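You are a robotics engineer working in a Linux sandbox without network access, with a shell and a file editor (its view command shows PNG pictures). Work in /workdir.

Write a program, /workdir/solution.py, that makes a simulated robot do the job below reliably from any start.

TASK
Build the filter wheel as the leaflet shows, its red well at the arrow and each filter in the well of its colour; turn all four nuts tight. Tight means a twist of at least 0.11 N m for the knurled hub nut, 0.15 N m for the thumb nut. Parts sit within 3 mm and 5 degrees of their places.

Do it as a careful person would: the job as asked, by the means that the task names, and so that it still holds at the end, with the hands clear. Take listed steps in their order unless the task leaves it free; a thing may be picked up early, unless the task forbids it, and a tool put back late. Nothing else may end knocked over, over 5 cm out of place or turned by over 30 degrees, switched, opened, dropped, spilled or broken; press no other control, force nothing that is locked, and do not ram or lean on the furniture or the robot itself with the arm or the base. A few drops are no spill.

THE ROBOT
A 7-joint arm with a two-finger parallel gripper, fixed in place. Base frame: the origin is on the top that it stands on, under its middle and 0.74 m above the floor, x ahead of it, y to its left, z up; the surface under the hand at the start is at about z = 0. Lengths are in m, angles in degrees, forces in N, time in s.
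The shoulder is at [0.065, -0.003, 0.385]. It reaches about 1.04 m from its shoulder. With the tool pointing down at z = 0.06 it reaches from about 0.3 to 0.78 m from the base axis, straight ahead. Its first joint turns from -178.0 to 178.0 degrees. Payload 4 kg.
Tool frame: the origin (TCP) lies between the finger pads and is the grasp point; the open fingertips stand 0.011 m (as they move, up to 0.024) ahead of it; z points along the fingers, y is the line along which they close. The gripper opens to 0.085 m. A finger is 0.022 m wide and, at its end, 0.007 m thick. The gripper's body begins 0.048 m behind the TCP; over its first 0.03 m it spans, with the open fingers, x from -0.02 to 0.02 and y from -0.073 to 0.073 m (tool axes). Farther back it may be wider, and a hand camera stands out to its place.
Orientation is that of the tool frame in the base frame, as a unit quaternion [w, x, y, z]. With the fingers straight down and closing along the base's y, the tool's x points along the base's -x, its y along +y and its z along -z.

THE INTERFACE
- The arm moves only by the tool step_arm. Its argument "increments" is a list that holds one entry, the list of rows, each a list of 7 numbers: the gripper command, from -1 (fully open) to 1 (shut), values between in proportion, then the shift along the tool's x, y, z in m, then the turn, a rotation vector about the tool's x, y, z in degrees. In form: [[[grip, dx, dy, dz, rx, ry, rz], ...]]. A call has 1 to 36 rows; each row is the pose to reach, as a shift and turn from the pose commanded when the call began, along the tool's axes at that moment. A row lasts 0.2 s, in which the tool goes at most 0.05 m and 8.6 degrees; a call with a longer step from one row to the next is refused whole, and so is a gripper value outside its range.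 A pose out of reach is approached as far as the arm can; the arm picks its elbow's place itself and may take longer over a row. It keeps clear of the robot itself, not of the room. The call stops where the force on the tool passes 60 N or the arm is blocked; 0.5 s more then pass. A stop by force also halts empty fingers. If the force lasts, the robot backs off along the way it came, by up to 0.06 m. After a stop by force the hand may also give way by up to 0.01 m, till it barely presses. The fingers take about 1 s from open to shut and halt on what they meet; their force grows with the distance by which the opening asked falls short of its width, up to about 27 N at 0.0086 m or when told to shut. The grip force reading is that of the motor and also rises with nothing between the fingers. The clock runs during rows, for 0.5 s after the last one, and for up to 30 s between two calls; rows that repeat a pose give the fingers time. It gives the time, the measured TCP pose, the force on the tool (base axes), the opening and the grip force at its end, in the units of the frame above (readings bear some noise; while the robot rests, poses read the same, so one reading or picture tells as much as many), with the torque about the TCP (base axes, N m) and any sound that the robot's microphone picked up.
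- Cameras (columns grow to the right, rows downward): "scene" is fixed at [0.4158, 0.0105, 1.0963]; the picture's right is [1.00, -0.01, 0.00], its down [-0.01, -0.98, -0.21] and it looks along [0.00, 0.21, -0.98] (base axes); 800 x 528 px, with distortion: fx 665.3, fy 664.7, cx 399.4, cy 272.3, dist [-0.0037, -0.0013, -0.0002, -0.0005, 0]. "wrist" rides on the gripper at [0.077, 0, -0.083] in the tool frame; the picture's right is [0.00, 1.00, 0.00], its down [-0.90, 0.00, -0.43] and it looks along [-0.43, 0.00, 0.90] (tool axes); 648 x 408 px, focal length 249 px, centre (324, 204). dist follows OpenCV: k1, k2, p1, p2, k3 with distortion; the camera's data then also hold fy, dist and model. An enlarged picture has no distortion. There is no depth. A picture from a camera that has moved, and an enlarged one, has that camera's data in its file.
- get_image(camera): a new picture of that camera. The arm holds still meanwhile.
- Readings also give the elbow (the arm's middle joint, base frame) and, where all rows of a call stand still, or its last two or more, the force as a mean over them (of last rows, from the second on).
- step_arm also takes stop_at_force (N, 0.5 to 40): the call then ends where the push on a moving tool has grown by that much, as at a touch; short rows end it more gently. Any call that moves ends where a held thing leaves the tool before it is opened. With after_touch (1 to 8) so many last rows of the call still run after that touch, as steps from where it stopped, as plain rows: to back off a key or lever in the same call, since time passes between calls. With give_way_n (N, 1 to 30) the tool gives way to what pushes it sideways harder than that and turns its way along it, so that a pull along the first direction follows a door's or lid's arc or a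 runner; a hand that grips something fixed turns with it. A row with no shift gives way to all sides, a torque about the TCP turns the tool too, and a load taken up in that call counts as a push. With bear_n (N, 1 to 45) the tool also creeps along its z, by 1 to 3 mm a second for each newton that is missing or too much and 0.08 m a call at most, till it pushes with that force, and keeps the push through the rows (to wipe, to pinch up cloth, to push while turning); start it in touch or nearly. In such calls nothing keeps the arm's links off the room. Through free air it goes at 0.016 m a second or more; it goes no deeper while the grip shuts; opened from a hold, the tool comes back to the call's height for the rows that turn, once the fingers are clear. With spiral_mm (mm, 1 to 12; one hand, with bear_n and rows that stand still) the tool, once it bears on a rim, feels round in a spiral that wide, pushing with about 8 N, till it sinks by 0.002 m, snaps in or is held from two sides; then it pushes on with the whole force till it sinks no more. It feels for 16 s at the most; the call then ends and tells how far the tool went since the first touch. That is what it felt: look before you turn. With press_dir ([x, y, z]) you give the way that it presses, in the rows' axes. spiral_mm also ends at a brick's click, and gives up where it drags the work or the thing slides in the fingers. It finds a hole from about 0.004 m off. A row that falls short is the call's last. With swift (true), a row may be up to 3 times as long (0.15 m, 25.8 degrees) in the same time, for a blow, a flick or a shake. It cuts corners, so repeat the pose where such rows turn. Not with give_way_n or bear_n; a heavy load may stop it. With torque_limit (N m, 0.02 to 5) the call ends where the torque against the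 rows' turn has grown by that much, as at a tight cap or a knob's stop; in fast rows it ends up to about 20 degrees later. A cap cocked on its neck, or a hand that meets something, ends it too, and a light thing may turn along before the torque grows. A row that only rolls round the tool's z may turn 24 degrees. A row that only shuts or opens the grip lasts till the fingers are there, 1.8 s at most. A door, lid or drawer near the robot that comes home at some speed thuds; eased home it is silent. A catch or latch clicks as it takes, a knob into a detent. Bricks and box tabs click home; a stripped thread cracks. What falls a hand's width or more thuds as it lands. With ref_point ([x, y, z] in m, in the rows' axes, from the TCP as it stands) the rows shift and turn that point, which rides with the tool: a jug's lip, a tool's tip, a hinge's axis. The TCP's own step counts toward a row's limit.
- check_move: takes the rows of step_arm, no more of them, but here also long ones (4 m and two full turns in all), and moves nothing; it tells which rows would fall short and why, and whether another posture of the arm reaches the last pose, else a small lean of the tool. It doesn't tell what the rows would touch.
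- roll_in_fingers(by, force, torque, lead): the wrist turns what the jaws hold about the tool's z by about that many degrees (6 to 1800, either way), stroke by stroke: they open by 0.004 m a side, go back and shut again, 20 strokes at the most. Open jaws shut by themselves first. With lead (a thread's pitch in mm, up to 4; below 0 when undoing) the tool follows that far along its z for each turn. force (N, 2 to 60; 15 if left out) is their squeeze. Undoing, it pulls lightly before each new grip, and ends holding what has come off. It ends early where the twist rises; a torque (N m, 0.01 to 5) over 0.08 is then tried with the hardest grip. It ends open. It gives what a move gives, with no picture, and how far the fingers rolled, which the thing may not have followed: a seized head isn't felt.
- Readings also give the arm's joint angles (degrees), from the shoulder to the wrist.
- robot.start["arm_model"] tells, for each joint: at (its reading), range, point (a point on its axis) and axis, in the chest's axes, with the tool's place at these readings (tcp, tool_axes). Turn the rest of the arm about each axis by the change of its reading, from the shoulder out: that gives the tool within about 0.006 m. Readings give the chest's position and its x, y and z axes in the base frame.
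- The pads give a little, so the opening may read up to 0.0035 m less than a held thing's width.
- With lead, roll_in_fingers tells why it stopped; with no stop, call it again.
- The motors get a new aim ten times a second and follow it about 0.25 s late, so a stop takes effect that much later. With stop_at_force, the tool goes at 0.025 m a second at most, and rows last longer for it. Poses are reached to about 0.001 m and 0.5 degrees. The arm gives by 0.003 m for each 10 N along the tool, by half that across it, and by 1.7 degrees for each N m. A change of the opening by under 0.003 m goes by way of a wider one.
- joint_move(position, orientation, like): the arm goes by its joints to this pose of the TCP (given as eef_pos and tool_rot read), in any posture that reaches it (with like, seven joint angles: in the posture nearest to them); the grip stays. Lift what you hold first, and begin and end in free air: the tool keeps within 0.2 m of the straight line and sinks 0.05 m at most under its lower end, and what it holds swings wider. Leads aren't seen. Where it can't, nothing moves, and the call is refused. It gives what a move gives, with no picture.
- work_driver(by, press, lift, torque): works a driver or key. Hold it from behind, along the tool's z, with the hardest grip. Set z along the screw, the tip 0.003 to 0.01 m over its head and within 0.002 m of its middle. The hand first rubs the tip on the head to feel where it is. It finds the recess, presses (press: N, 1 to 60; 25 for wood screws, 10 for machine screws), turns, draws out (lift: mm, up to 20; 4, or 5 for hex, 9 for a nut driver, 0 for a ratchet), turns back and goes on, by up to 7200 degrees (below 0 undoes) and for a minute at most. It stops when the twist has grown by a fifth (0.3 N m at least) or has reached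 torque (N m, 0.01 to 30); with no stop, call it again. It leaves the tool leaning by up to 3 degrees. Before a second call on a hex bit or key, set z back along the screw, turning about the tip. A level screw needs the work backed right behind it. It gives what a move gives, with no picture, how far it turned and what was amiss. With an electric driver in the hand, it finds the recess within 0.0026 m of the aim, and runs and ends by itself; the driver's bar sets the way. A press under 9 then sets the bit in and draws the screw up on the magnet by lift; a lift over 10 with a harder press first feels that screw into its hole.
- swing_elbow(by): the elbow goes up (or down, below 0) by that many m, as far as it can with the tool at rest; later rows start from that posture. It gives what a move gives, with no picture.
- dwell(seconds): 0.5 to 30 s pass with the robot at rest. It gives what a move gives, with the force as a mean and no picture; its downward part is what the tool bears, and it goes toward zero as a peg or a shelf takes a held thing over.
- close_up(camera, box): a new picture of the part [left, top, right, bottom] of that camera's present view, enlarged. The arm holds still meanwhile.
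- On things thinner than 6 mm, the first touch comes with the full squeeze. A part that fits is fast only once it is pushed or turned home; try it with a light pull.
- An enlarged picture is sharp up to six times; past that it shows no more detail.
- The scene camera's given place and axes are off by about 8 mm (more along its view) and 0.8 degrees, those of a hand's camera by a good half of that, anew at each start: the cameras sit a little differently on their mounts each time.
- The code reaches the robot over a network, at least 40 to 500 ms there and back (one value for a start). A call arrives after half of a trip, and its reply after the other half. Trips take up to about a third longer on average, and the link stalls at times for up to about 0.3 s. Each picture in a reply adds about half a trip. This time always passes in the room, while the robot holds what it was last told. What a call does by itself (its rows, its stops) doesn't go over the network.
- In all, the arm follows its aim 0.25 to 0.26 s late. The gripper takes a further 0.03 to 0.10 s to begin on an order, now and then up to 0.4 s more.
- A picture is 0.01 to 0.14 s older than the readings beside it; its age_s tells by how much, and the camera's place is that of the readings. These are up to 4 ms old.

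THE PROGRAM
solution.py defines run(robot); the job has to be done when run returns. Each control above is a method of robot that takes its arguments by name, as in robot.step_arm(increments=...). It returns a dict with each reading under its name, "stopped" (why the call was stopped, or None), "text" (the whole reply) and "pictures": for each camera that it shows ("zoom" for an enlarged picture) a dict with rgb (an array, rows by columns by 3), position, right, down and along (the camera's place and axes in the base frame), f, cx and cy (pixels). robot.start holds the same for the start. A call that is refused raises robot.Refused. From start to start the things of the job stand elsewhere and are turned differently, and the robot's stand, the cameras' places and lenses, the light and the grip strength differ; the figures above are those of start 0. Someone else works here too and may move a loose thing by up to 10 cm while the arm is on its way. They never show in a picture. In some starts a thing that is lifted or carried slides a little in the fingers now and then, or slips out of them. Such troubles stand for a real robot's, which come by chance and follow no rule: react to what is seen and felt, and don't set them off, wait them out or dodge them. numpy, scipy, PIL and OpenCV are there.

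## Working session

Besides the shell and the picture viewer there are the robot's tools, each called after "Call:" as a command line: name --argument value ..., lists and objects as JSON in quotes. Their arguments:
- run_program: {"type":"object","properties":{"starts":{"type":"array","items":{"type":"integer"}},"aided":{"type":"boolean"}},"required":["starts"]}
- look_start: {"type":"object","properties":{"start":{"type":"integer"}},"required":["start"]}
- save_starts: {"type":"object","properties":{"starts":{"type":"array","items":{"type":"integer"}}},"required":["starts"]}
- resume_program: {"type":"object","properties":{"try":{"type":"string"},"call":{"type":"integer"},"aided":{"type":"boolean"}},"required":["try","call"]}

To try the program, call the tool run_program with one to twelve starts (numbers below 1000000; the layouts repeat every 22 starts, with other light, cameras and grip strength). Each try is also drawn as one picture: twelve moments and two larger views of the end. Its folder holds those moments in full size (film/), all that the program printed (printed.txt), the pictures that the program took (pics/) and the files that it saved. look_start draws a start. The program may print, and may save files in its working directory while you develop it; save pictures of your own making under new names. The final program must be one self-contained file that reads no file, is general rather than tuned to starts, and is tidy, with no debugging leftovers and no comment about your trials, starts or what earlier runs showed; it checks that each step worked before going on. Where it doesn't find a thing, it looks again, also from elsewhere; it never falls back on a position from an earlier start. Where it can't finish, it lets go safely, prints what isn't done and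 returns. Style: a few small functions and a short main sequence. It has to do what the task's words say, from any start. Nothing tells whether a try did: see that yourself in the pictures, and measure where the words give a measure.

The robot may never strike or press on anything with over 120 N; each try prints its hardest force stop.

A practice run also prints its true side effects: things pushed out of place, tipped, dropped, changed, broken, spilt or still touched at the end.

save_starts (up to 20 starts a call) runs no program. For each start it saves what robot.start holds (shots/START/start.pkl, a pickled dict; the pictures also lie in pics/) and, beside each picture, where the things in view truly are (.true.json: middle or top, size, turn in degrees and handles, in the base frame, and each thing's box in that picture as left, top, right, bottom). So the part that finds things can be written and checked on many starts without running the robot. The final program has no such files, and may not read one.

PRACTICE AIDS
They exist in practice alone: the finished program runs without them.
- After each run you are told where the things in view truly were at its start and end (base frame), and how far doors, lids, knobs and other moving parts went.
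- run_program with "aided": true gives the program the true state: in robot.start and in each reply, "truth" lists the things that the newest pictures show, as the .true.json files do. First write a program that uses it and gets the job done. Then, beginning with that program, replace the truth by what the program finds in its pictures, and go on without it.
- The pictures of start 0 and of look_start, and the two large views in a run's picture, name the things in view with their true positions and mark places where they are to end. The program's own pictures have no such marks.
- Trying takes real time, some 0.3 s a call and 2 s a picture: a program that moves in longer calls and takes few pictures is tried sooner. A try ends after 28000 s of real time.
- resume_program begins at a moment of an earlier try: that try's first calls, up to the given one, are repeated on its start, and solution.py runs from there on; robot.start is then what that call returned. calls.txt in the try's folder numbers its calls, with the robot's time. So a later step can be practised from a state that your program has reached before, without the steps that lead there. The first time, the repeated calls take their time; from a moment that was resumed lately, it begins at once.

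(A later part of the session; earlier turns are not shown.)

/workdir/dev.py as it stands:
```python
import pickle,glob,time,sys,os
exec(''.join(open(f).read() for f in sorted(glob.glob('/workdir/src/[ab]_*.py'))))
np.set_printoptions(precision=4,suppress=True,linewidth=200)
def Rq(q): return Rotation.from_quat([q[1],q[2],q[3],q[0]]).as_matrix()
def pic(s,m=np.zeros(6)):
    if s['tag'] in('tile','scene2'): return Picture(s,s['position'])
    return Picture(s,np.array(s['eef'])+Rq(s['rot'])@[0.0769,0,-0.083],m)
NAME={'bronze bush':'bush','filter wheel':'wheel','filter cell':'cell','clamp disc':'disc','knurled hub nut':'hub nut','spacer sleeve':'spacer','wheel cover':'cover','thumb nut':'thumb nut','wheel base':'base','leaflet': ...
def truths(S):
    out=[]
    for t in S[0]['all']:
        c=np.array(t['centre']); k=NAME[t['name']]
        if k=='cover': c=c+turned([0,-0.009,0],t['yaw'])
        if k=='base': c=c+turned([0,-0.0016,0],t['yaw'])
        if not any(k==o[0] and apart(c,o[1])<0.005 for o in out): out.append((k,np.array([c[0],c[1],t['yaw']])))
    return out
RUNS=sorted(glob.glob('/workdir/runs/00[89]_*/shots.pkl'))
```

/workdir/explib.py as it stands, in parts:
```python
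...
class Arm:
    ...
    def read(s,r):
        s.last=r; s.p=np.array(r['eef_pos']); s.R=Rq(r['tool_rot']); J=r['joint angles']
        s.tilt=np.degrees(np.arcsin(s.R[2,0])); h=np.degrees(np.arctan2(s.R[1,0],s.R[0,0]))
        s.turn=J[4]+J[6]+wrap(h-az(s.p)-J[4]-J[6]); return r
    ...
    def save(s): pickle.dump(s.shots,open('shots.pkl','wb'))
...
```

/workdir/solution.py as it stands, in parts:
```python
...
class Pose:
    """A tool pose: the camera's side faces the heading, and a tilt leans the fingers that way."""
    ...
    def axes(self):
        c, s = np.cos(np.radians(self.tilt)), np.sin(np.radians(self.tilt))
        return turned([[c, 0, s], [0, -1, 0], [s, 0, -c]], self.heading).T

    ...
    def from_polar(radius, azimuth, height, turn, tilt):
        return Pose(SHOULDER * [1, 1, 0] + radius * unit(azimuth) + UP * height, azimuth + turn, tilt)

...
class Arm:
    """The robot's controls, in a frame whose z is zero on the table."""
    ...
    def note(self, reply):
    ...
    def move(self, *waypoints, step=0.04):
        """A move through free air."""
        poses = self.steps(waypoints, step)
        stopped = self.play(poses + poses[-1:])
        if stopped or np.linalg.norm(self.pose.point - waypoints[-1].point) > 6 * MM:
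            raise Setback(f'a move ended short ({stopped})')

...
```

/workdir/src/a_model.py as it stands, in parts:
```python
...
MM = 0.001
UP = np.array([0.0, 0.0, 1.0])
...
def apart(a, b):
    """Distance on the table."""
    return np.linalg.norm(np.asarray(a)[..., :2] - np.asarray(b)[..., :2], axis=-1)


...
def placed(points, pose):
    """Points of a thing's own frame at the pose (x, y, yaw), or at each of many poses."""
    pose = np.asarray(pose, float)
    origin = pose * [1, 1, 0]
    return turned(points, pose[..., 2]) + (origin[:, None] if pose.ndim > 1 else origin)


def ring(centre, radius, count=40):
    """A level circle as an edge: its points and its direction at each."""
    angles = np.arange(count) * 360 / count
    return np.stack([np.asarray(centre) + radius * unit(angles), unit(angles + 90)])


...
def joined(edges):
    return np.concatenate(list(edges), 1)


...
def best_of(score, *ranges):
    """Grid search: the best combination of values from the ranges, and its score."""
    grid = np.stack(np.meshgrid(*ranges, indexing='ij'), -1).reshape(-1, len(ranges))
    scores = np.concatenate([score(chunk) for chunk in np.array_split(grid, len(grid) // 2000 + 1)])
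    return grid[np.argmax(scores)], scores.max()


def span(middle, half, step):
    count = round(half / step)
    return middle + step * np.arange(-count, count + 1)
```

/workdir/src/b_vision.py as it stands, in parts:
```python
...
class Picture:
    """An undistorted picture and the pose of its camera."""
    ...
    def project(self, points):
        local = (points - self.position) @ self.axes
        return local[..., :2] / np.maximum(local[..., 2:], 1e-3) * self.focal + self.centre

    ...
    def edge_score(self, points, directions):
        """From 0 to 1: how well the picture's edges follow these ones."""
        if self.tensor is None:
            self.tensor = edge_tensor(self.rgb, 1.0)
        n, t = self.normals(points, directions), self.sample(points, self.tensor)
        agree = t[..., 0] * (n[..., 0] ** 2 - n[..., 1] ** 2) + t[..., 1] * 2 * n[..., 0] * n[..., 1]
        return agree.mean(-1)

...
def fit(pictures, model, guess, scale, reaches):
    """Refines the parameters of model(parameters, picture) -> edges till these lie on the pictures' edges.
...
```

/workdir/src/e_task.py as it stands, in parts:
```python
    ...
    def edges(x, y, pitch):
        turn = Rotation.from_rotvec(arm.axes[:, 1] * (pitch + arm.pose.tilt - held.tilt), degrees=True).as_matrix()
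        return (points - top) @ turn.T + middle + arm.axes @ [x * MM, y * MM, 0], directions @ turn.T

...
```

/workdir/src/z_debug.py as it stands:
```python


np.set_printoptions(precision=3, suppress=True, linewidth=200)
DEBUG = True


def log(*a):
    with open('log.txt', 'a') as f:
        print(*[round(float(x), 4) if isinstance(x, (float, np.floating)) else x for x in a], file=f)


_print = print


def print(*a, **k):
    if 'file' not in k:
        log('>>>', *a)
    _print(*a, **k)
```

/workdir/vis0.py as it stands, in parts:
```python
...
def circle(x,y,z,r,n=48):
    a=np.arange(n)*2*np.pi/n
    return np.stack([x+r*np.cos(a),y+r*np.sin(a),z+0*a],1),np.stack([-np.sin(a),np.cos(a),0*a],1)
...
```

View /workdir/v/a.png

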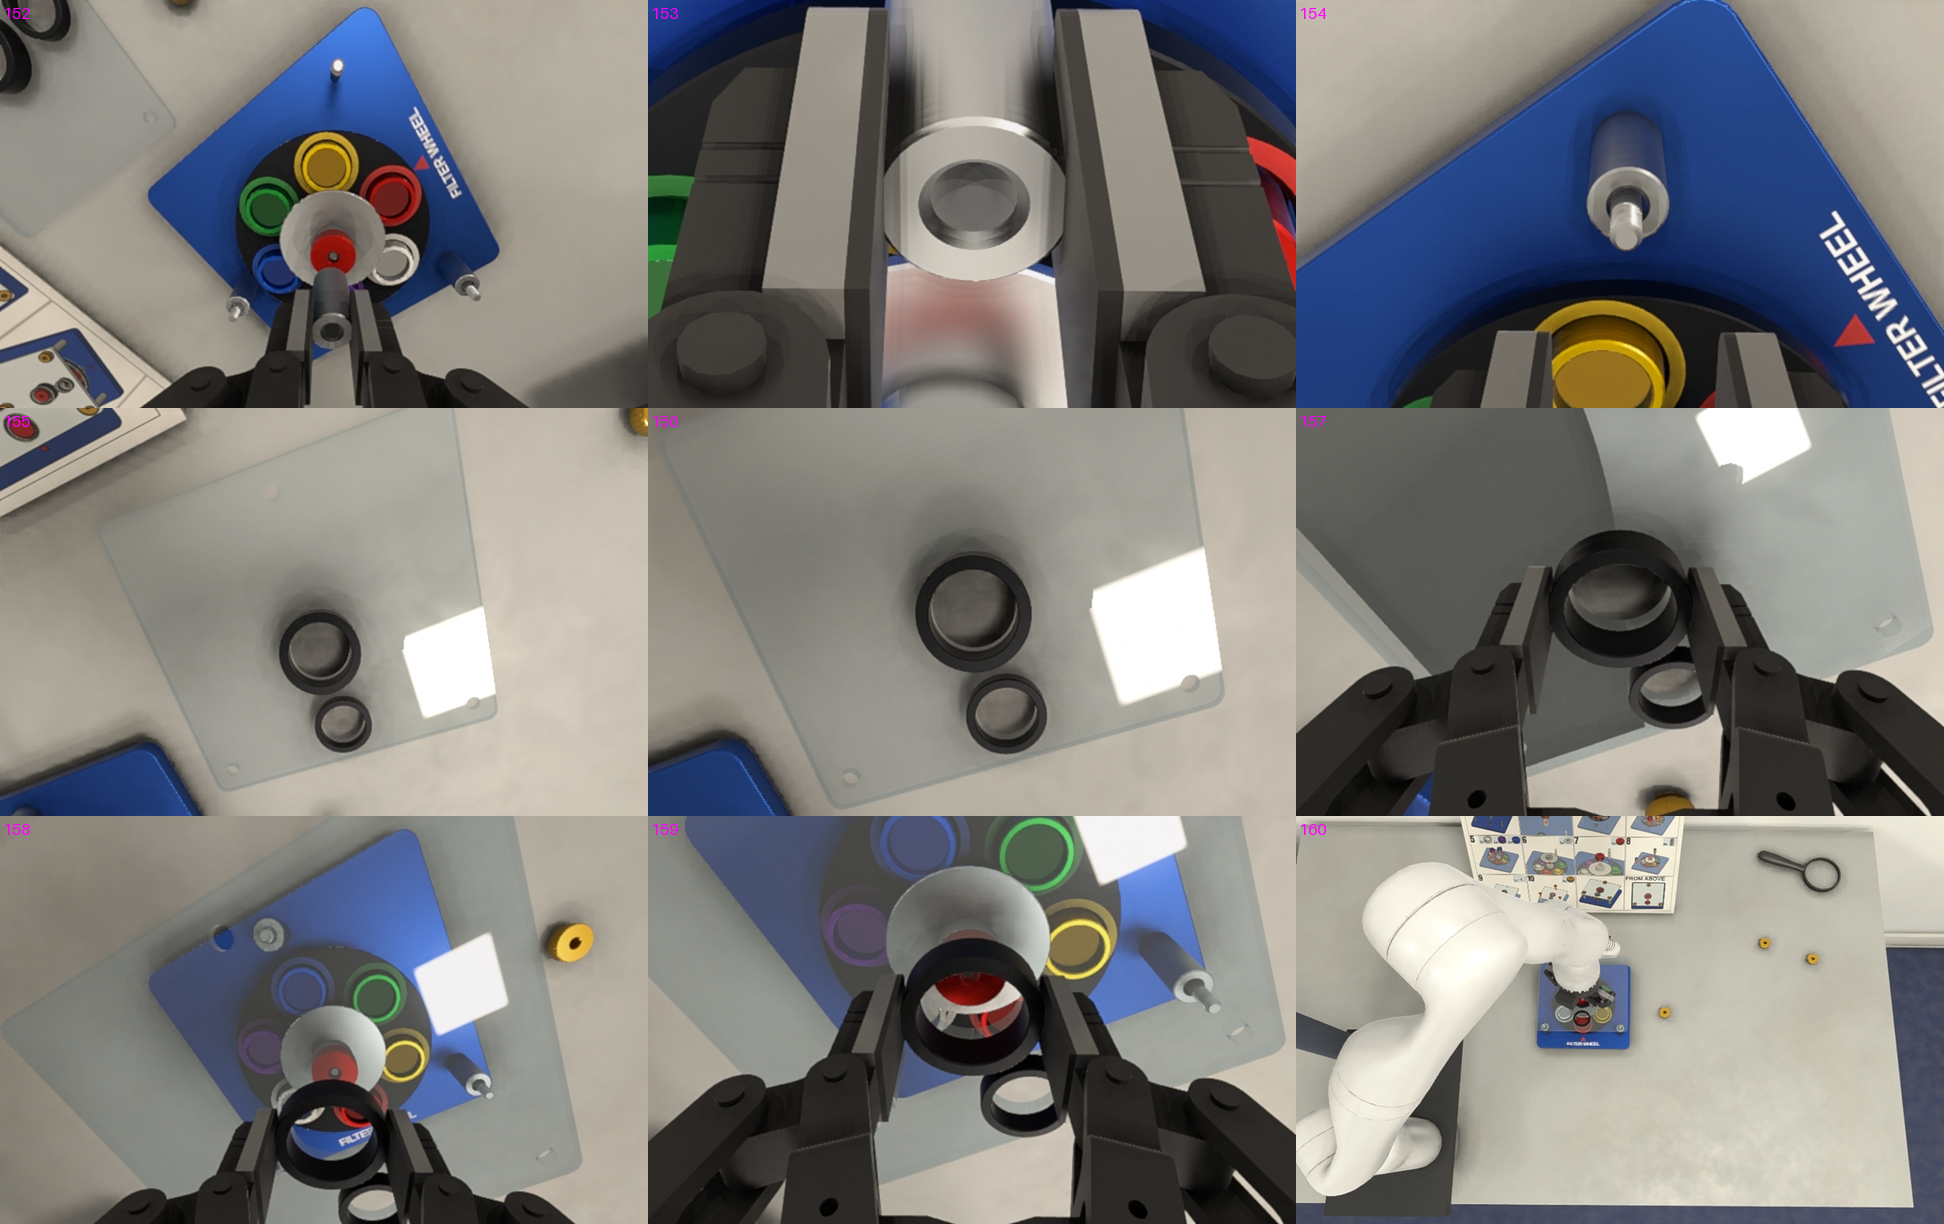

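```bash
cd /workdir; for s in 0 13 15; do echo == $s; grep -v -e settle -e '  base' runs/011_start$s/log.txt | cut -c1-150 | awk '/located cover/{f=1} /located thumb/{f=0} f' | tail -12; done; grep -h -A8 'located thumb' runs/011_start13/log.txt | grep -v -e settle -e '  base' | cut -c1-150
```

```text
== 0
  in hand [-3.818 -0.3    8.387] 0.5062 [-3.6 -0.4  8. ] 0.4099 0.0423
  in hand [-0.391  0.359 -4.445] 0.4625 [-0.4  0.4 -4. ] 0.3953 0.0415
>>> cover: it slid in the fingers 1011.1 [0.35  0.29  0.108] 0.0415
set down [ 0.36  80.998  0.03   0.     0.   ] True [ 0.118  0.357 -0.   ]
located cover black [0.489 0.358 2.764] [ 0.117  0.356 13.634] 0.5778 0.4688
picked [ 0.361 80.869  0.029 20.     0.   ] err [ 1.254 -0.586 -0.687] width 0.0427
  in hand [-0.365 -0.401 -1.111] 0.7063 [-1.2 -0.4  0. ] 0.4701 0.0427
  in hand [-0.373  0.109 -1.39 ] 0.6937 [-1.2  0.4  0. ] 0.4506 0.0427
  touch 12.7985 [0.2, 0.7, -2.0]
  spiral ['chest position: [-0.0001, 0.0001, 0.3849]', 'chest axes: [[1.0, 0.0, 0.0], [0.0, 1.0, 0.0], [0.0, 0.0, 1.0]]', 'stopped in row 3: it sank a
  touch -0.4936 [-0.1, 0.8, -2.2]
  seated cover 0.5938 [-1.224  0.762] 0.5
== 13
located cover black [ 0.536 -0.032 -6.414] [  0.601   0.259 -82.787] 0.6085 0.5875
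picked [ 0.599 25.579  0.029  0.     0.   ] err [-0.348 -0.148  0.781] width 0.0412
  in hand [-0.426  0.131 -0.866] 0.6562 [-0.8  0.4  0. ] 0.4266 0.0412
  in hand [ 0.728 -0.157 -0.849] 0.6687 [0.  0.4 0. ] 0.4339 0.0409
>>> cover: it slid in the fingers 944.9 [0.399 0.299 0.109] 0.0409
set down [ 0.6   25.444  0.031  0.     0.   ] True [0.601 0.258 0.   ]
located cover black [-0.188 -0.507 -0.119] [  0.602   0.258 -82.531] 0.5273 0.5875
picked [ 0.6   25.478  0.029  0.     0.   ] err [1.501 0.028 0.681] width 0.0407
  in hand [-0.147 -0.086 -0.801] 0.6062 [-1.2  0.4  0. ] 0.4649 0.0407
  in hand [-0.317 -0.583 -0.666] 0.6438 [-0.8 -0.4  0. ] 0.4272 0.0407
  touch -0.302 [0.5, -0.3, -1.4]
  seated cover 0.5394 [-0.246  0.509] 0.0
== 15
  in hand [-1.534 -0.077 -0.57 ] 0.5563 [-1.6  0.   0. ] 0.4123 0.0426
  in hand [-0.11   0.135 -1.544] 0.6625 [-1.2  0.   0. ] 0.4372 0.0426
>>> cover: it slid in the fingers 1081.2 [0.419 0.007 0.108] 0.0426
set down [  0.57  -14.863   0.03    0.      0.   ] True [ 0.612 -0.146 -0.   ]
located cover black [ 0.066 -0.49  -1.427] [  0.612  -0.145 -77.1  ] 0.5684 0.4437
picked [  0.571 -14.741   0.029   0.      0.   ] err [-0.177  0.139  0.389] width 0.0424
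  in hand [ 0.705 -0.514 -3.135] 0.6 [ 1.2 -0.8 -4. ] 0.409 0.0424
  in hand [ 0.822 -0.577 -3.022] 0.5938 [ 1.6 -0.8 -4. ] 0.4063 0.0424
  touch 14.5007 [1.1, -1.1, -0.8]
  spiral ['chest position: [0.0001, -0.0, 0.3849]', 'chest axes: [[1.0, 0.0, 0.0], [0.0, 1.0, 0.0], [0.0, 0.0, 1.0]]', 'stopped in row 3: it sank and 
  touch -0.5006 [0.0, -0.5, -2.6]
  seated cover 0.5379 [-1.417 -0.269] -0.5
located thumb nut yellow [-0.047 -0.011  0.029] [ 0.492  0.434 -0.029] 0.8546 0.8625
picked [ 0.612 45.163  0.028  0.     0.   ] err [1.045 0.48  0.892] width 0.0225
  in hand [-0.207 -0.192  1.197] 0.95 [0. 0. 0.] 0.4611 0.0225
  in hand [-0.255  0.051  0.914] 0.9375 [0. 0. 4.] 0.4251 0.0225
  touch -0.203 [-1.8, 0.2, -0.3]
--
located thumb nut yellow [-0.213  1.093 -0.007] [0.558 0.101 0.007] 0.8533 0.825
picked [ 0.509 11.505  0.028  0.     0.   ] err [-0.197 -0.344  0.392] width 0.0221
  in hand [-0.103  0.242  1.339] 0.9375 [-0.4  0.   0. ] 0.4668 0.0221
  in hand [-0.017 -0.169 -0.258] 0.975 [0. 0. 0.] 0.4749 0.0221
  touch 0.0009 [0.7, -1.2, -2.4]
  roll 940.0 None [0.326 0.243 0.094] []
  roll 900.0 None [0.326 0.243 0.092] []
--
located thumb nut yellow [ 0.104 -0.456 -0.025] [0.493 0.14  0.025] 0.8316 0.775
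picked [ 0.455 17.909  0.028  0.     0.   ] err [ 0.395 -0.494  0.592] width 0.022
  in hand [-0.528 -0.013  0.883] 0.9625 [-0.4  0.   0. ] 0.4862 0.022
  in hand [-0.335 -0.11  -0.242] 0.9125 [-0.4  0.   0. ] 0.5962 0.022
  touch 0.096 [-0.3, -0.5, -0.6]
```

```bash
cd /workdir; cat > rp.py <<'EOF'
exec(open('/workdir/dev.py').read())
import json,re
from PIL import Image
def load(run):
    d=f'/workdir/runs/{run}'
    l=[x for x in open(d+'/log.txt') if x.startswith('calibration')][-1]
    v=[float(x) for x in re.findall(r'-?\d+\.?\d*(?:e-?\d+)?',l)]
    mount=np.array(v[:6])*1e-3; base=np.array(v[6:9]); level=v[9]
    F=sorted(glob.glob(d+'/pics/*_zoom.png'))
    def P(i):
        raw=json.load(open(F[i][:-3]+'json')); raw['rgb']=np.array(Image.open(F[i]).convert('RGB'))
        p=Picture(raw,np.array(raw['position'])-UP*level,mount)
        c,s=np.cos(np.radians(25.5)),np.sin(np.radians(25.5))
        p.tool=p.given[1]@np.array([[0,-c,-s],[1,0,0],[0,-s,c]]).T
        p.tcp=p.given[0]-p.tool@np.array([0.0769,0,-0.083])
        return p
    P.n=len(F); P.base=base; P.F=F
    return P
def draw(p,edges,k=2,matched=None):
    im=cv2.resize(np.uint8(p.rgb),None,fx=k,fy=k,interpolation=cv2.INTER_CUBIC)
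    for i,q in enumerate(p.project(edges[0])):
        cv2.circle(im,tuple(np.int32((q+0.5)*k*4-2).tolist()),4,(0,255,0) if matched is None or matched[i] else (255,0,255),-1,cv2.LINE_AA,2)
    return im
def show(ims,cols,name='a'):
    ims=list(ims)
    while len(ims)%cols: ims.append(0*ims[0])
    Image.fromarray(np.vstack([np.hstack(ims[i:i+cols]) for i in range(0,len(ims),cols)])).save(f'/workdir/v/{name}.png')
EOF
cat > c1.py <<'EOF'
exec(open('rp.py').read())
P=load('011_start0')
def tube(picture,centre,outer,inner,low,high,ilow=None):
    out=[]
    eye=picture.position-centre
    for r,sign in((outer,1),(inner,-1)):
        e=ring(centre,r,48); 
        facing=sign*((e[0]-centre)[:,:2]*(picture.position-e[0])[:,:2]).sum(1)>0
        e[0][:,2]+=np.where(facing,low if sign>0 or ilow is None else ilow,high)
        out.append(e)
    return joined(out)
names='R r h  y R2 r2 h2 low hx y0 y1 t hole'.split()
g=np.array([21,16,18,-43.9,16,12.5,12,4,88,-70,88,4,4.])
def cov(d,pose,picture):
    d=d*MM
    c=pose*[1,1,0]
    e=[tube(picture,c,d[0],d[1],d[7],d[2]),tube(picture,placed(np.array([0,d[3],0]),pose),d[4],d[5],d[7],d[6])]
    return joined(e)
idx=[155,156,157]+[i for i in range(161,P.n)]
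for i in idx: print(i,P(i).tcp,P(i).focal) if i<200 else 0
p=P(156); pose=np.array([0.558,0.396,-4.33])
ims=[draw(p,cov(g,pose,p)),draw(P(157),cov(g,pose,P(157)))]
show(ims,1)
EOF
python3 c1.py
```

```text
155 [0.5538 0.3698 0.1553] 423.0
156 [0.5537 0.3697 0.1553] 598.4
157 [0.5592 0.3939 0.0295] 397.4
161 [0.3514 0.2888 0.108 ] 249.3
162 [0.1136 0.3337 0.1568] 423.0
163 [0.1136 0.3338 0.1565] 605.6
164 [0.1183 0.3556 0.0282] 395.9
165 [0.3527 0.2907 0.1504] 317.9
166 [0.3502 0.2895 0.1076] 395.9
167 [0.4157 0.0005 0.9844] 658.8
168 [0.3503 0.2896 0.1077] 249.3
169 [0.1151 0.3315 0.1578] 423.0
170 [0.1151 0.3317 0.1575] 605.2
171 [0.1177 0.3562 0.0285] 396.0
172 [0.3521 0.2885 0.1491] 317.9
173 [0.3503 0.2897 0.1085] 396.0
174 [0.4157 0.0005 0.9844] 658.8
175 [0.3504 0.2897 0.1087] 249.3
176 [0.1161 0.3309 0.158 ] 423.0
177 [0.116  0.331  0.1577] 605.2
178 [0.1161 0.3558 0.0288] 395.9
179 [0.3512 0.2911 0.1484] 317.9
180 [0.351  0.2896 0.1081] 395.9
181 [0.4157 0.0005 0.9844] 658.8
182 [0.3511 0.2896 0.1083] 249.3
183 [0.114  0.3343 0.1582] 423.0
184 [0.114  0.3345 0.1579] 609.2
185 [0.1174 0.3548 0.0283] 394.1
186 [0.3507 0.2874 0.1471] 317.9
187 [0.3516 0.2877 0.1077] 394.1
188 [0.3503 0.2885 0.1394] 456.4
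189 [0.4902 0.2604 0.1159] 423.0
190 [0.4902 0.2604 0.1161] 1496.1
191 [0.5189 0.2776 0.0285] 1256.0
192 [0.3509 0.2895 0.1506] 317.9
193 [0.3518 0.3698 0.1058] 1256.0
194 [0.3506 0.3678 0.1396] 859.5
195 [0.7767 0.3605 0.0932] 423.0
196 [0.7765 0.3603 0.0921] 1496.1
197 [0.8292 0.4014 0.031 ] 1313.6
198 [0.561  0.325  0.1152] 423.0
199 [0.5609 0.3249 0.1149] 1496.1
```

View /workdir/v/a.png

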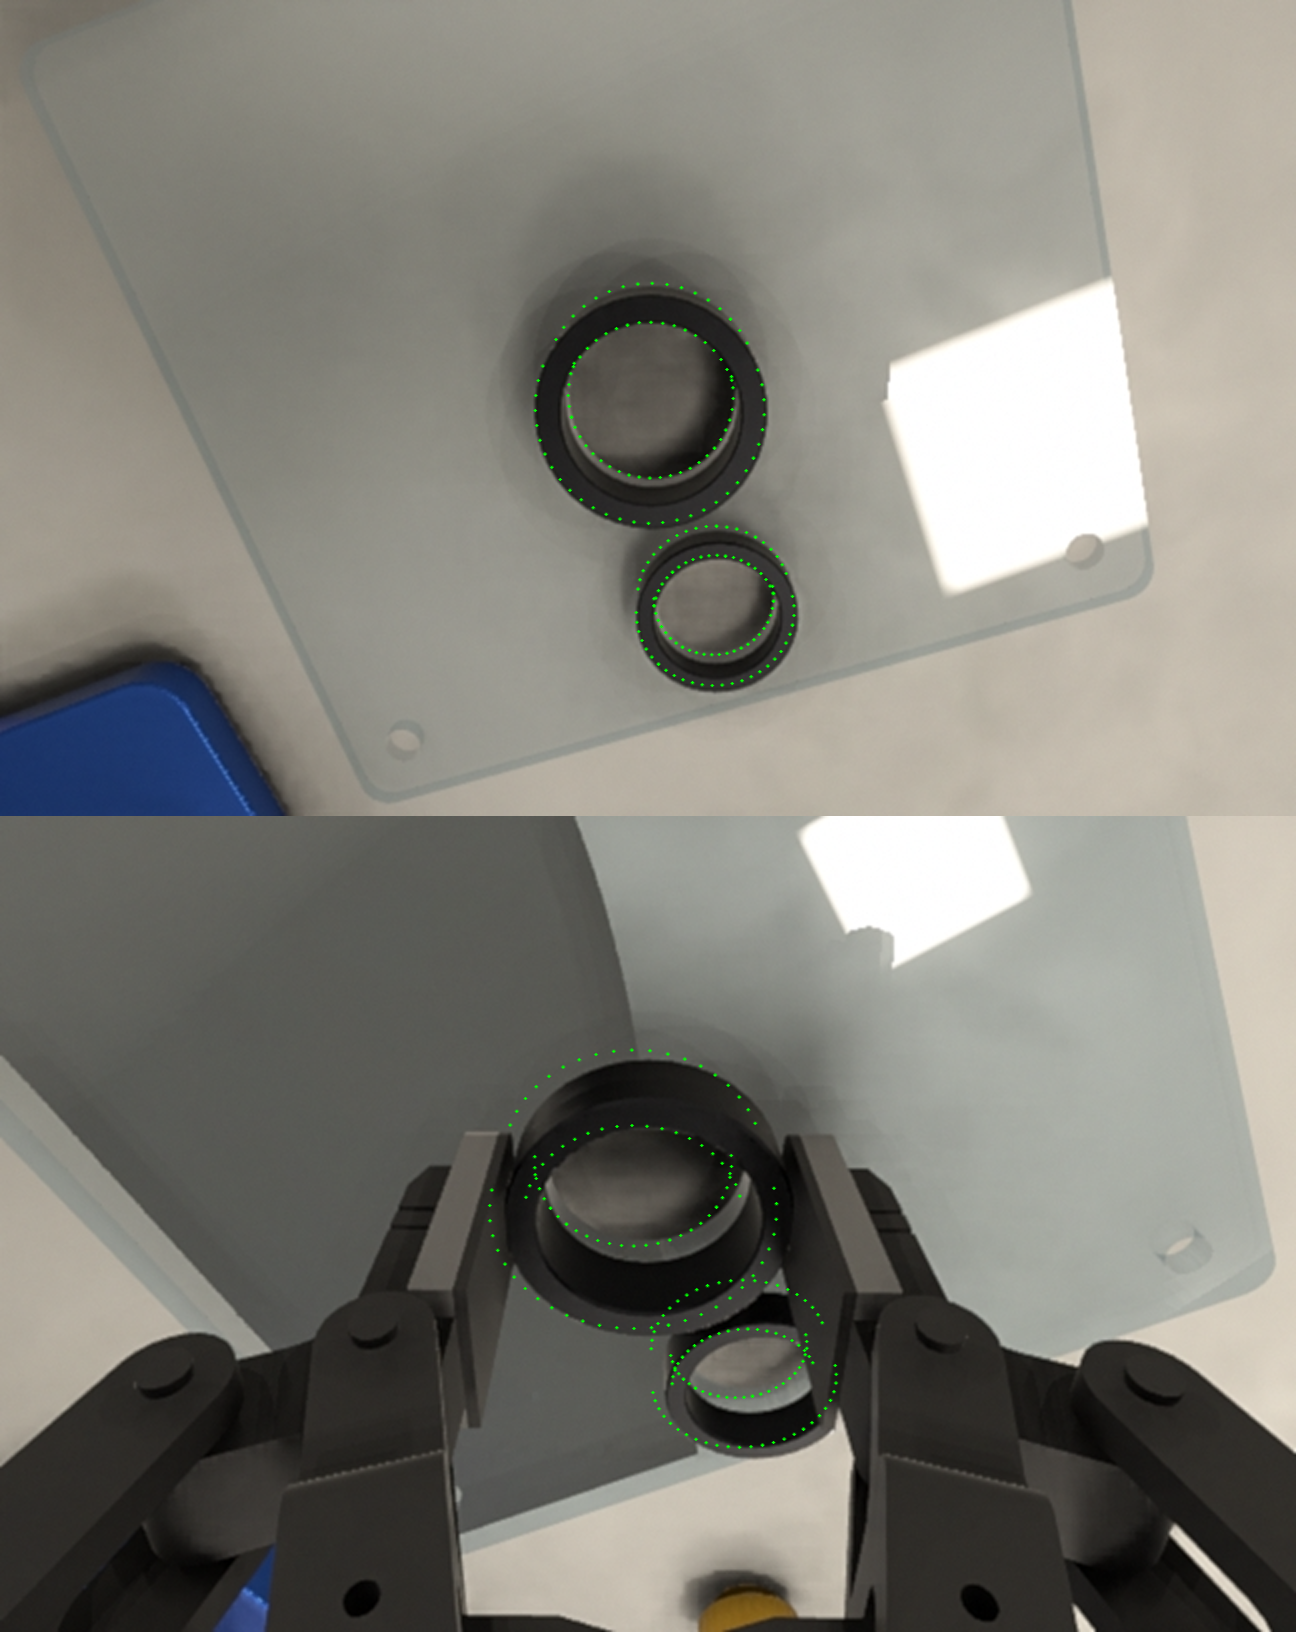

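```bash
cd /workdir; cat > c2.py <<'EOF'
exec(open('rp.py').read())
def tube(picture,centre,outer,inner,low,high):
    out=[]
    for r,sign in((outer,1),(inner,-1)):
        e=ring(centre,r,48); 
        facing=sign*((e[0]-centre)[:,:2]*(picture.position-e[0])[:,:2]).sum(1)>0
        e[0][:,2]+=np.where(facing,low,high)
        out.append(e)
    return joined(out)
names='R r h  y R2 r2 h2 low'.split()
g=np.array([21,16.5,18,-44,15.5,12.5,12,4.])
def cov(d,pose,picture):
    d=d*MM
    c=pose*[1,1,0]
    e=[tube(picture,c,d[0],d[1],d[7],d[2]),tube(picture,placed(np.array([0,d[3],0]),pose),d[4],d[5],d[7],d[6])]
    return joined(e)
pics=[];poses=[]
for run in('011_start0','011_start13','011_start15'):
    P=load(run)
    L=[[float(x) for x in re.findall(r'-?\d+\.\d*',l)][3:6] for l in open(f'runs/{run}/log.txt') if l.startswith('located cover')]
    k=0
    for i in range(100,P.n):
        raw=json.load(open(P.F[i][:-3]+'json'))
        if k<len(L) and 560<raw['f']<640:
            p=P(i)
            if apart(p.tcp,L[k])<0.06 and p.tcp[2]>0.1:
                for q in (p,P(i+1)):
                    pose,_=best_of(lambda G:np.array([q.edge_score(*cov(g,x,q)) for x in G]),span(L[k][0],3*MM,.75*MM),span(L[k][1],3*MM,.75*MM),span(L[k][2],3,1.5))
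                    pics.append(q);poses.append(pose)
                k+=1
    print(run,len(L),k)
pics=pics[:4]+pics[10:];poses=poses[:4]+poses[10:]
def model(v,p):
    j=pics.index(p); return cov(v[:8],v[8+3*j:11+3*j],p)
v,m=fit(pics,model,np.r_[g,np.ravel(poses)],np.r_[np.ones(8),np.tile([MM,MM,1],len(pics))],np.array([1.5,1,.7,.5,.5])*MM)
print(dict(zip(names,v[:8].round(2))),m.reshape(len(pics),-1).mean(1)); print(v[8:].reshape(-1,3))
pickle.dump((pics,v),open('/tmp/cov.pkl','wb'))
m=m.reshape(len(pics),-1)
show([draw(pics[j],model(v,pics[j]),2,m[j])[200:,300:1000] for j in (0,1,6,7,10,11)],2)
EOF
time python3 c2.py
```

```text
011_start0 5 5
011_start13 3 3
011_start15 2 2
{'R': np.float64(21.37), 'r': np.float64(16.45), 'h': np.float64(18.4), 'y': np.float64(-43.95), 'R2': np.float64(16.37), 'r2': np.float64(12.7), 'h2': np.float64(13.44), 'low': np.float64(6.58)} [0.9167 0.8177 0.9323 0.8281 0.651  0.6354 0.9375 0.8333 0.9479 0.8594 0.9323 0.7917 0.9375 0.776 ]
[[   0.558     0.3954   -4.0977]
 [   0.5596    0.3941   -3.8797]
 [   0.1175    0.3563   17.5733]
 [   0.1187    0.3562   17.0961]
 [   0.6088    0.3532 -111.8939]
 [   0.6097    0.3537 -111.5821]
 [   0.6001    0.2586  -83.3606]
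 [   0.6001    0.2591  -83.3191]
 [   0.6013    0.2574  -83.2113]
 [   0.6013    0.2577  -83.0725]
 [   0.6558   -0.1046  -42.9713]
 [   0.6555   -0.1043  -43.0897]
 [   0.6123   -0.1447  -78.1181]
 [   0.6132   -0.1442  -78.4708]]
real	0m25.484s
user	0m31.453s
sys	0m0.348s
```

View /workdir/v/a.png

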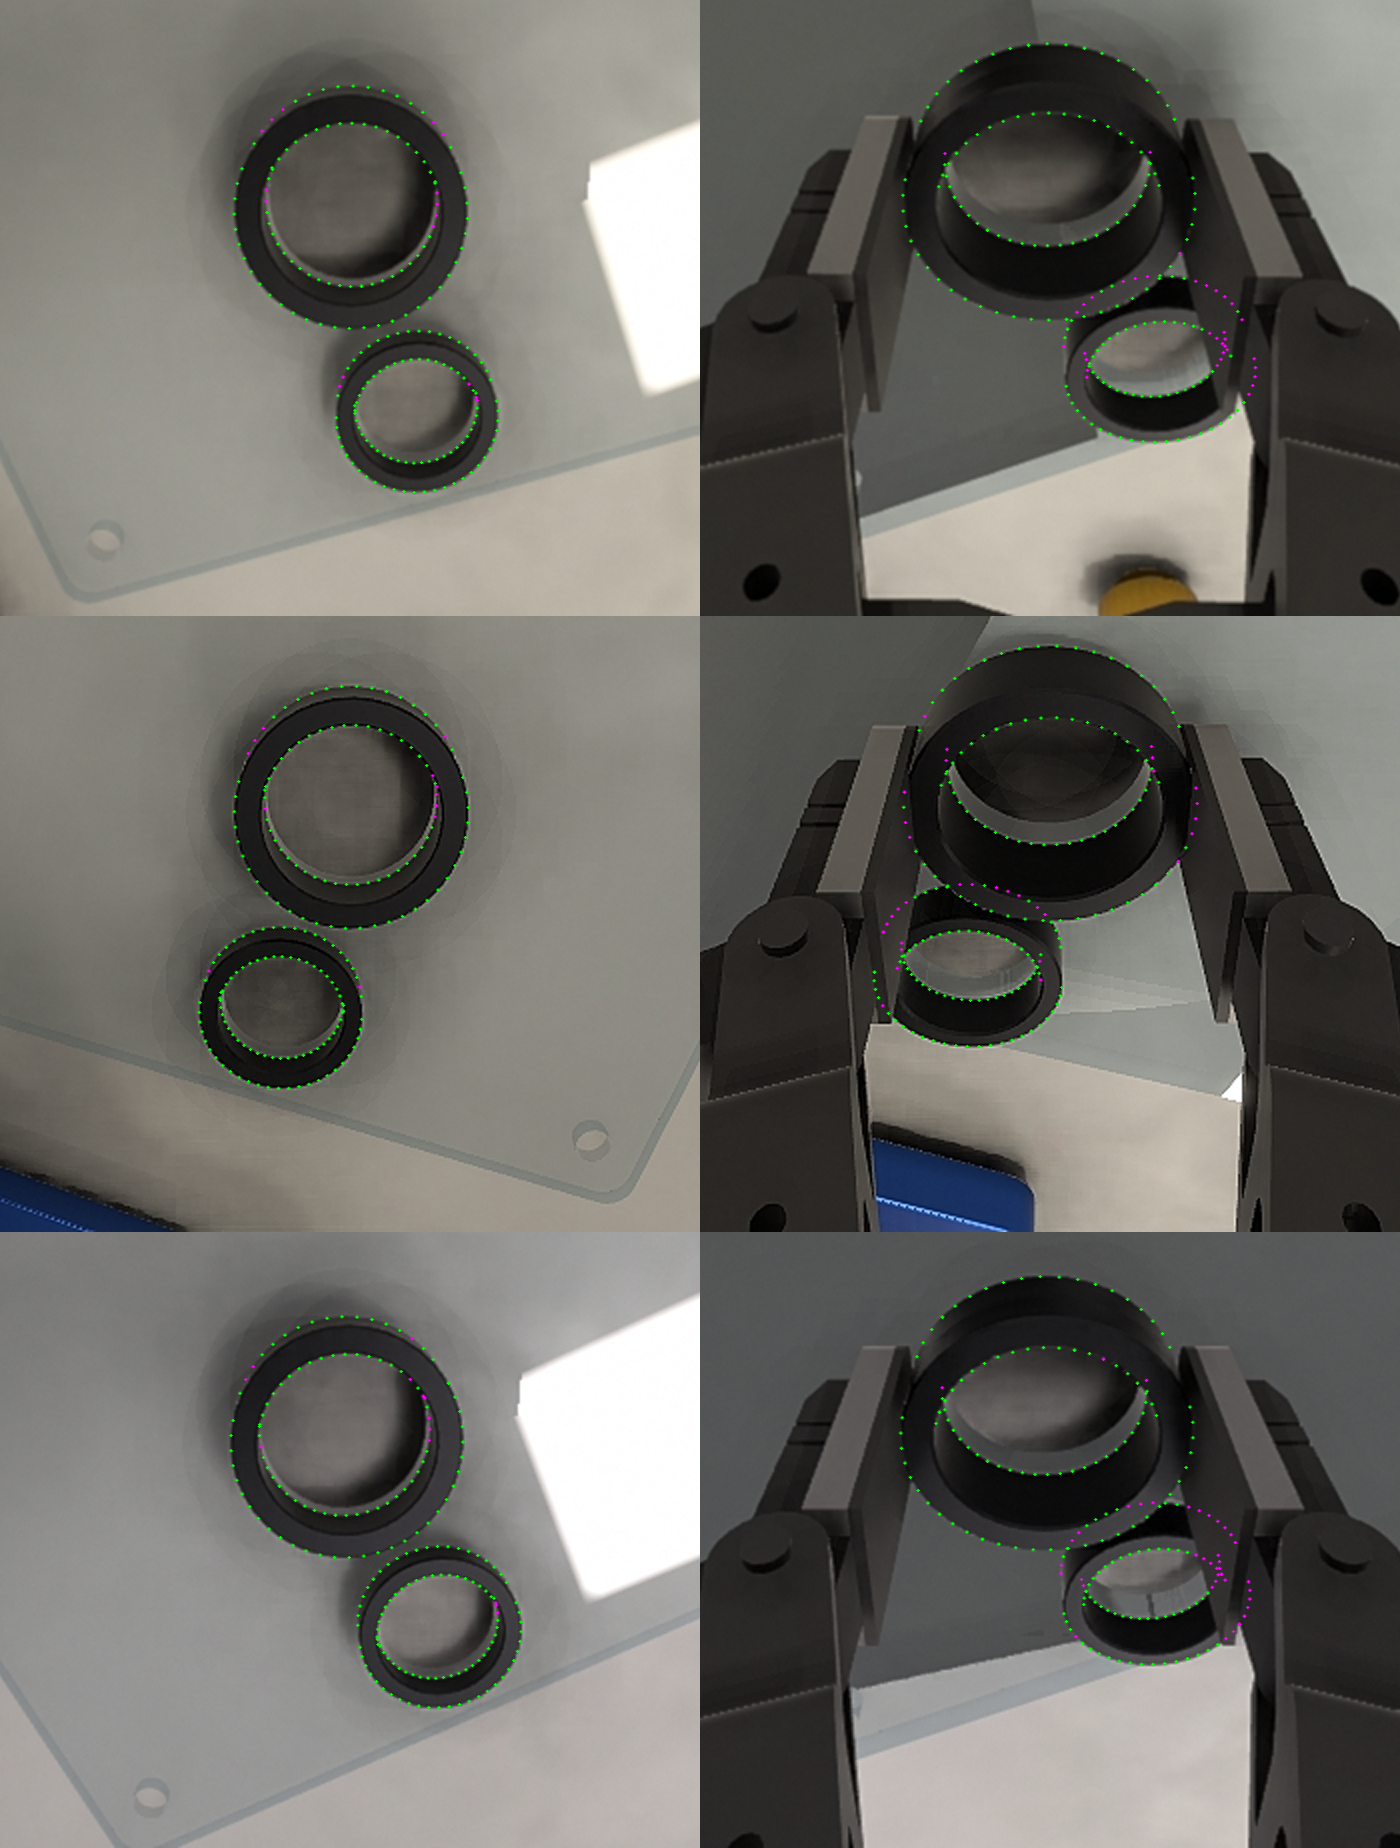

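```bash
cd /workdir; cat runs/011_start13/log.txt | awk '/settle/{printf "%s ", $0; next} /touch|TOUCH/{print $0}' | sed 's/  */ /g; s/settle//g' | cut -c1-200 | head -30; for s in 0 13 15; do awk '/^located/{k=$2} /^picked/{f=1;next} f&&/in hand/{print k,$0; f=0}' runs/011_start$s/log.txt | grep -v -e spacer -e cover | sed 's/\[ */ /; s/\].*//' | awk '{printf "%s %.1f/%.1f/%.0f  ",$1,$4,$5,$6} END{print ""}'; done
```

```text
  [ 0.211 -0.138 -0.2 ] touch 0.1997 [1.7, 2.3, 0.3]
  [-0.155 0.101 0.2 ] touch 0.4014 [1.8, 0.1, -1.7]
  [ 2.208 -0.319 0.901]  [-0.092 0.381 -0.499]  [-0.692 -0.519 0.301]  [ 0.808 -0.219 0.501] touch -0.5979 [-0.1, -0.1, 1.0]
  [0.699 0.556 1.1 ]  [-0.101 0.056 -0.1 ] touch -0.9988 [0.5, 0.1, 0.9]
  [ 0.456 0.707 -0.298]  [0.956 0.107 0.502]  [ 0.956 0.107 -0.698]  [ 0.056 -0.093 0.402] touch -0.6974 [0.0, 0.6, 1.1]
  [-0.337 -0.634 -0.401]  [ 0.263 0.266 -0.801]  [0.263 0.066 0.399] touch -0.5989 [-0.4, 0.2, 2.5]
  [ 0.854 -0.855 -0.299]  [ 0.254 -0.155 -0.399] touch -0.6991 [-1.1, 0.3, 2.2]
  [-0.779 -0.445 0.202]  [-0.279 1.755 -0.998]  [-0.379 -0.945 1.102]  [ 0.721 -0.445 -0.198] touch -0.1975 [-0.6, -0.9, 1.0]
  [ 0.735 -0.251 0.201]  [ 0.635 -0.351 0.201]  [ 0.435 1.349 -0.999]  [-0.565 -0.651 0.801] touch 0.7993 [1.1, 0.0, 0.6]
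  [ 0.368 -0.007 -0.002]  [-1.132 -0.207 -0.402]  [ 0.368 0.493 -0.402]  [-0.432 -0.907 -0.402] touch 0.6003 [-0.2, 0.7, -0.9]
  [-0.05 -0.254 -0.202] touch 0.1995 [0.7, 0.8, 0.0]
  [-0.077 0.717 0.001]  [ 1.023 0.017 -0.199]  [ 0.823 -0.083 -0.399]  [ 0.823 0.017 -0.399] touch 0.5018 [0.0, -0.2, -0.1]
  [-1.106 0.073 1.7 ]  [-0.306 -1.527 -0. ]  [-0.106 0.273 -0.6 ] touch 0.3007 [-0.2, 0.6, -0.2]
  [-0.575 -0.927 0.094]  [ 0.125 -0.527 -0.806]  [-0.075 1.073 0.094]  [-0.575 0.173 -0.406] touch -0.302 [0.5, -0.3, -1.4]
  [-0.307 0.814 -1.102]  [ 0.593 0.414 -1.402]  [ 0.293 -0.186 0.898] touch -0.203 [-1.8, 0.2, -0.3]
  [-0.086 0.208 -0.399] touch 0.0009 [0.7, -1.2, -2.4]
  [-1.586 0.266 -1.303]  [ 0.814 -0.134 1.197]  [ 0.214 -0.134 -0.003] touch 0.096 [-0.3, -0.5, -0.6]
bush 0.1/0.3/1  wheel 0.2/0.4/-0  cell 0.3/0.1/-1  cell -0.2/0.3/-1  cell 0.5/0.2/-1  cell -0.0/0.1/-1  cell -0.4/0.2/-2  cell -0.2/0.4/-2  cell -0.2/0.2/-1  disc -0.6/0.4/1  hub 0.5/0.2/-0  thumb -0.4/0.6/0  thumb 0.7/-0.1/-1  thumb -0.1/0.2/1  thumb -0.4/0.1/2  thumb -0.0/0.3/0  
bush -0.7/-0.1/7  bush 0.5/0.1/-0  wheel -0.4/0.1/0  cell 0.2/-0.1/-0  cell -0.2/-0.0/-1  cell -0.3/-0.3/-1  cell 0.3/-0.0/9  cell 0.2/0.0/-1  cell -0.3/-0.0/-1  cell -0.3/-0.1/-2  cell 0.3/-0.0/-1  cell 0.9/-0.1/-0  disc 0.3/0.1/0  disc 0.6/-0.1/0  hub 0.4/-0.0/-1  thumb -0.2/-0.2/1  thumb -0.1/0.2/1  thumb -0.5/-0.0/1  
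bush 0.1/0.1/-0  wheel 0.4/-0.1/-1  wheel 0.9/0.2/-1  cell 0.6/-0.2/-1  cell -0.3/-0.2/-0  cell 0.1/0.1/-1  cell 0.4/-0.3/-0  cell 6.7/-0.5/-11  cell 0.2/-0.0/-1  cell 0.4/-0.2/-1  cell 0.4/-0.2/-1  disc 0.5/-0.0/-0  hub -0.3/-0.3/-0  hub 0.0/-0.1/0  thumb -0.6/-0.0/1  thumb -0.4/-0.2/1  
```

```bash
cd /workdir; cat src/[a-e]_*.py src/z_debug.py > solution.py; cat >> solution.py <<'EOF'


def run(robot):
    arm = Arm(robot)
    arm.move(Pose.from_polar(0.42, 40, 0.2, 0, 0))
    p0 = arm.pose.point.copy(); ax = arm.axes.copy()
    cmd = np.zeros(3)
    def go(d, n, hold=1, tag='', **k):
        nonlocal cmd
        d = np.array(d) * MM
        rows = [[-1, *map(float, d * (i + 1) / n), 0, 0, 0] for i in range(n)]
        rows += rows[-1:] * hold
        arm.note(robot.step_arm(increments=[rows], **k))
        cmd = cmd + d
        e = (arm.pose.point - p0) @ ax - cmd
        log(tag, d * 1e3, 'e', e * 1e3, round(arm.pose.heading, 2), round(arm.pose.tilt, 2))
    for i in range(4): go([0, 0, 0], 1, 1, 'still')
    for i in range(4):
        go([0, 0, 12], 12, 0, 'feel', stop_at_force=5)
        go([0, 0, -12], 1, 1, 'up')
    for i in range(8): go([0, 0, 2], 2, 0, 'feel', stop_at_force=5)
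    for i in range(6): go([0.5, 0, 0], 1, 1, 'x')
    for i in range(6): go([-0.5, 0, 0], 1, 1, 'x')
    for i in range(6): go([0, 0.5, 0], 1, 1, 'y')
    for i in range(6): go([0, -0.5, 0], 1, 1, 'y')
    for i in range(6): go([0.1, 0, 0], 1, 1, 'x')
    for i in range(4):
        go([0, 0, 12], 3, 4, 'down')
        go([0, 0, -12], 3, 4, 'up')
EOF
```

```text
(no output)
```

Call:
run_program --starts '[13]'

```text
start 13: the program ran to its end; ended at 79 s after 59 calls; force stops 0; side effects: none; picture: runs/013_start13/film.png
truly, at the start (base frame, m): wheel base middle [0.4, 0.301, 0.035], turned 1.0 degrees; bronze bush middle [0.448, 0.164, 0.006], turned 11.0 degrees; filter wheel middle [0.171, 0.336, 0.009], turned -90.0 degrees; filter cell middle [0.882, 0.44, 0.008], turned 44.0 degrees; filter cell middle [0.395, 0.454, 0.008], turned -19.0 degrees; filter cell middle [0.786, 0.194, 0.008], turned 151.0 degrees; filter cell middle [0.695, 0.195, 0.008], turned -176.0 degrees; filter cell middle [0.811, 0.258, 0.008], turned -87.0 degrees; filter cell middle [0.664, 0.08, 0.008], turned -139.0 degrees; clamp disc middle [0.264, 0.074, 0.007], turned 10.0 degrees; spacer sleeve middle [0.154, 0.471, 0.019], turned -153.0 degrees; spacer sleeve middle [0.068, 0.363, 0.019], turned -142.0 degrees; spacer sleeve middle [0.192, 0.502, 0.019], turned -139.0 degrees; wheel cover middle [0.621, 0.35, 0.009], turned -107.0 degrees; knurled hub nut middle [0.283, 0.157, 0.006], turned -105.0 degrees; thumb nut middle [0.493, 0.14, 0.007], turned -132.0 degrees
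truly, at the end (base frame, m): wheel base middle [0.4, 0.301, 0.035], turned 1.0 degrees; bronze bush middle [0.448, 0.164, 0.006], turned 11.0 degrees; filter wheel middle [0.171, 0.336, 0.009], turned -90.0 degrees; filter cell middle [0.882, 0.44, 0.008], turned 44.0 degrees; filter cell middle [0.395, 0.454, 0.008], turned -19.0 degrees; filter cell middle [0.786, 0.194, 0.008], turned 151.0 degrees; filter cell middle [0.695, 0.195, 0.008], turned -176.0 degrees; filter cell middle [0.811, 0.258, 0.008], turned -87.0 degrees; filter cell middle [0.664, 0.08, 0.008], turned -139.0 degrees; clamp disc middle [0.264, 0.074, 0.007], turned 10.0 degrees; spacer sleeve middle [0.154, 0.471, 0.019], turned -153.0 degrees; spacer sleeve middle [0.068, 0.363, 0.019], turned -142.0 degrees; spacer sleeve middle [0.192, 0.502, 0.019], turned -139.0 degrees; wheel cover middle [0.621, 0.35, 0.009], turned -107.0 degrees; knurled hub nut middle [0.283, 0.157, 0.006], turned -105.0 degrees; thumb nut middle [0.493, 0.14, 0.007], turned -132.0 degrees
```

```bash
cd /workdir; cat runs/013_start13/log.txt
```

```text
still [0. 0. 0.] e [ 0.229  0.193 -0.101] 39.99 -0.22
still [0. 0. 0.] e [ 0.229  0.193 -0.101] 39.99 -0.22
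still [0. 0. 0.] e [ 0.229  0.193 -0.101] 39.99 -0.22
still [0. 0. 0.] e [ 0.229  0.193 -0.101] 39.99 -0.22
feel [ 0.  0. 12.] e [1.03  1.328 1.696] 39.99 -0.25
up [  0.   0. -12.] e [1.34  1.373 2.895] 39.99 -0.22
feel [ 0.  0. 12.] e [0.437 1.096 0.699] 39.99 -0.22
up [  0.   0. -12.] e [1.028 1.116 1.596] 39.99 -0.25
feel [ 0.  0. 12.] e [0.988 0.906 0.596] 39.99 -0.25
up [  0.   0. -12.] e [ 0.967 -0.369  1.296] 39.99 -0.22
feel [ 0.  0. 12.] e [1.489 0.932 1.094] 39.99 -0.25
up [  0.   0. -12.] e [ 2.545  0.699 -0.111] 39.99 -0.22
feel [0. 0. 2.] e [ 1.041  1.257 -0.204] 39.99 -0.25
feel [0. 0. 2.] e [1.133 1.32  1.296] 39.99 -0.25
feel [0. 0. 2.] e [0.989 1.19  1.296] 39.99 -0.25
feel [0. 0. 2.] e [0.999 1.189 1.496] 39.99 -0.25
feel [0. 0. 2.] e [0.499 0.239 1.598] 39.99 -0.25
feel [0. 0. 2.] e [0.911 1.622 1.197] 39.99 -0.22
feel [0. 0. 2.] e [0.107 1.195 2.2  ] 39.99 -0.22
feel [0. 0. 2.] e [0.781 0.71  1.697] 39.99 -0.25
x [0.5 0.  0. ] e [0.356 0.775 1.497] 39.99 -0.22
x [0.5 0.  0. ] e [0.98  1.457 1.392] 39.99 -0.22
x [0.5 0.  0. ] e [0.544 1.38  1.292] 39.99 -0.22
x [0.5 0.  0. ] e [1.569 0.962 1.185] 39.99 -0.25
x [0.5 0.  0. ] e [1.069 0.962 1.185] 39.99 -0.22
x [0.5 0.  0. ] e [ 0.945 -0.419  1.282] 39.99 -0.22
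x [-0.5  0.   0. ] e [1.903 0.747 1.481] 39.99 -0.22
x [-0.5  0.   0. ] e [2.326 0.683 1.481] 39.99 -0.22
x [-0.5  0.   0. ] e [1.953 1.257 1.285] 39.99 -0.22
x [-0.5  0.   0. ] e [1.468 1.343 1.49 ] 39.99 -0.22
x [-0.5  0.   0. ] e [1.968 1.343 1.49 ] 39.99 -0.22
x [-0.5  0.   0. ] e [1.647 1.699 1.394] 39.99 -0.22
y [0.  0.5 0. ] e [1.647 1.199 1.494] 39.99 -0.22
y [0.  0.5 0. ] e [1.647 0.699 1.494] 39.99 -0.22
y [0.  0.5 0. ] e [1.647 0.199 1.494] 39.99 -0.22
y [0.  0.5 0. ] e [1.95  0.737 1.293] 39.99 -0.22
y [0.  0.5 0. ] e [1.003 0.746 1.597] 39.99 -0.22
y [0.  0.5 0. ] e [1.003 0.246 1.597] 39.99 -0.22
y [ 0.  -0.5  0. ] e [1.27  1.361 1.597] 39.99 -0.22
y [ 0.  -0.5  0. ] e [1.876 0.672 1.893] 39.99 -0.22
y [ 0.  -0.5  0. ] e [0.91  1.541 0.798] 39.99 -0.22
y [ 0.  -0.5  0. ] e [1.732 1.685 0.994] 39.99 -0.25
y [ 0.  -0.5  0. ] e [1.731 2.185 0.894] 39.99 -0.22
y [ 0.  -0.5  0. ] e [0.787 1.632 0.998] 39.99 -0.22
x [0.1 0.  0. ] e [0.624 1.709 1.098] 39.99 -0.22
x [0.1 0.  0. ] e [0.524 1.709 1.098] 39.99 -0.22
x [0.1 0.  0. ] e [0.494 1.632 2.397] 39.99 -0.25
x [0.1 0.  0. ] e [0.534 1.619 2.197] 39.99 -0.22
x [0.1 0.  0. ] e [1.254 1.264 2.193] 39.99 -0.25
x [0.1 0.  0. ] e [1.154 1.264 2.093] 39.99 -0.22
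down [ 0.  0. 12.] e [1.757 0.287 1.29 ] 39.99 -0.22
up [  0.   0. -12.] e [0.784 0.302 1.694] 39.99 -0.22
down [ 0.  0. 12.] e [ 0.647  0.668 -0.405] 39.99 -0.22
up [  0.   0. -12.] e [0.538 1.531 1.996] 39.99 -0.22
down [ 0.  0. 12.] e [0.599 1.666 0.996] 39.99 -0.22
up [  0.   0. -12.] e [1.268 0.189 1.192] 39.99 -0.22
down [ 0.  0. 12.] e [1.719 1.425 2.091] 39.99 -0.22
up [  0.   0. -12.] e [1.468 0.881 0.591] 39.99 -0.22
```

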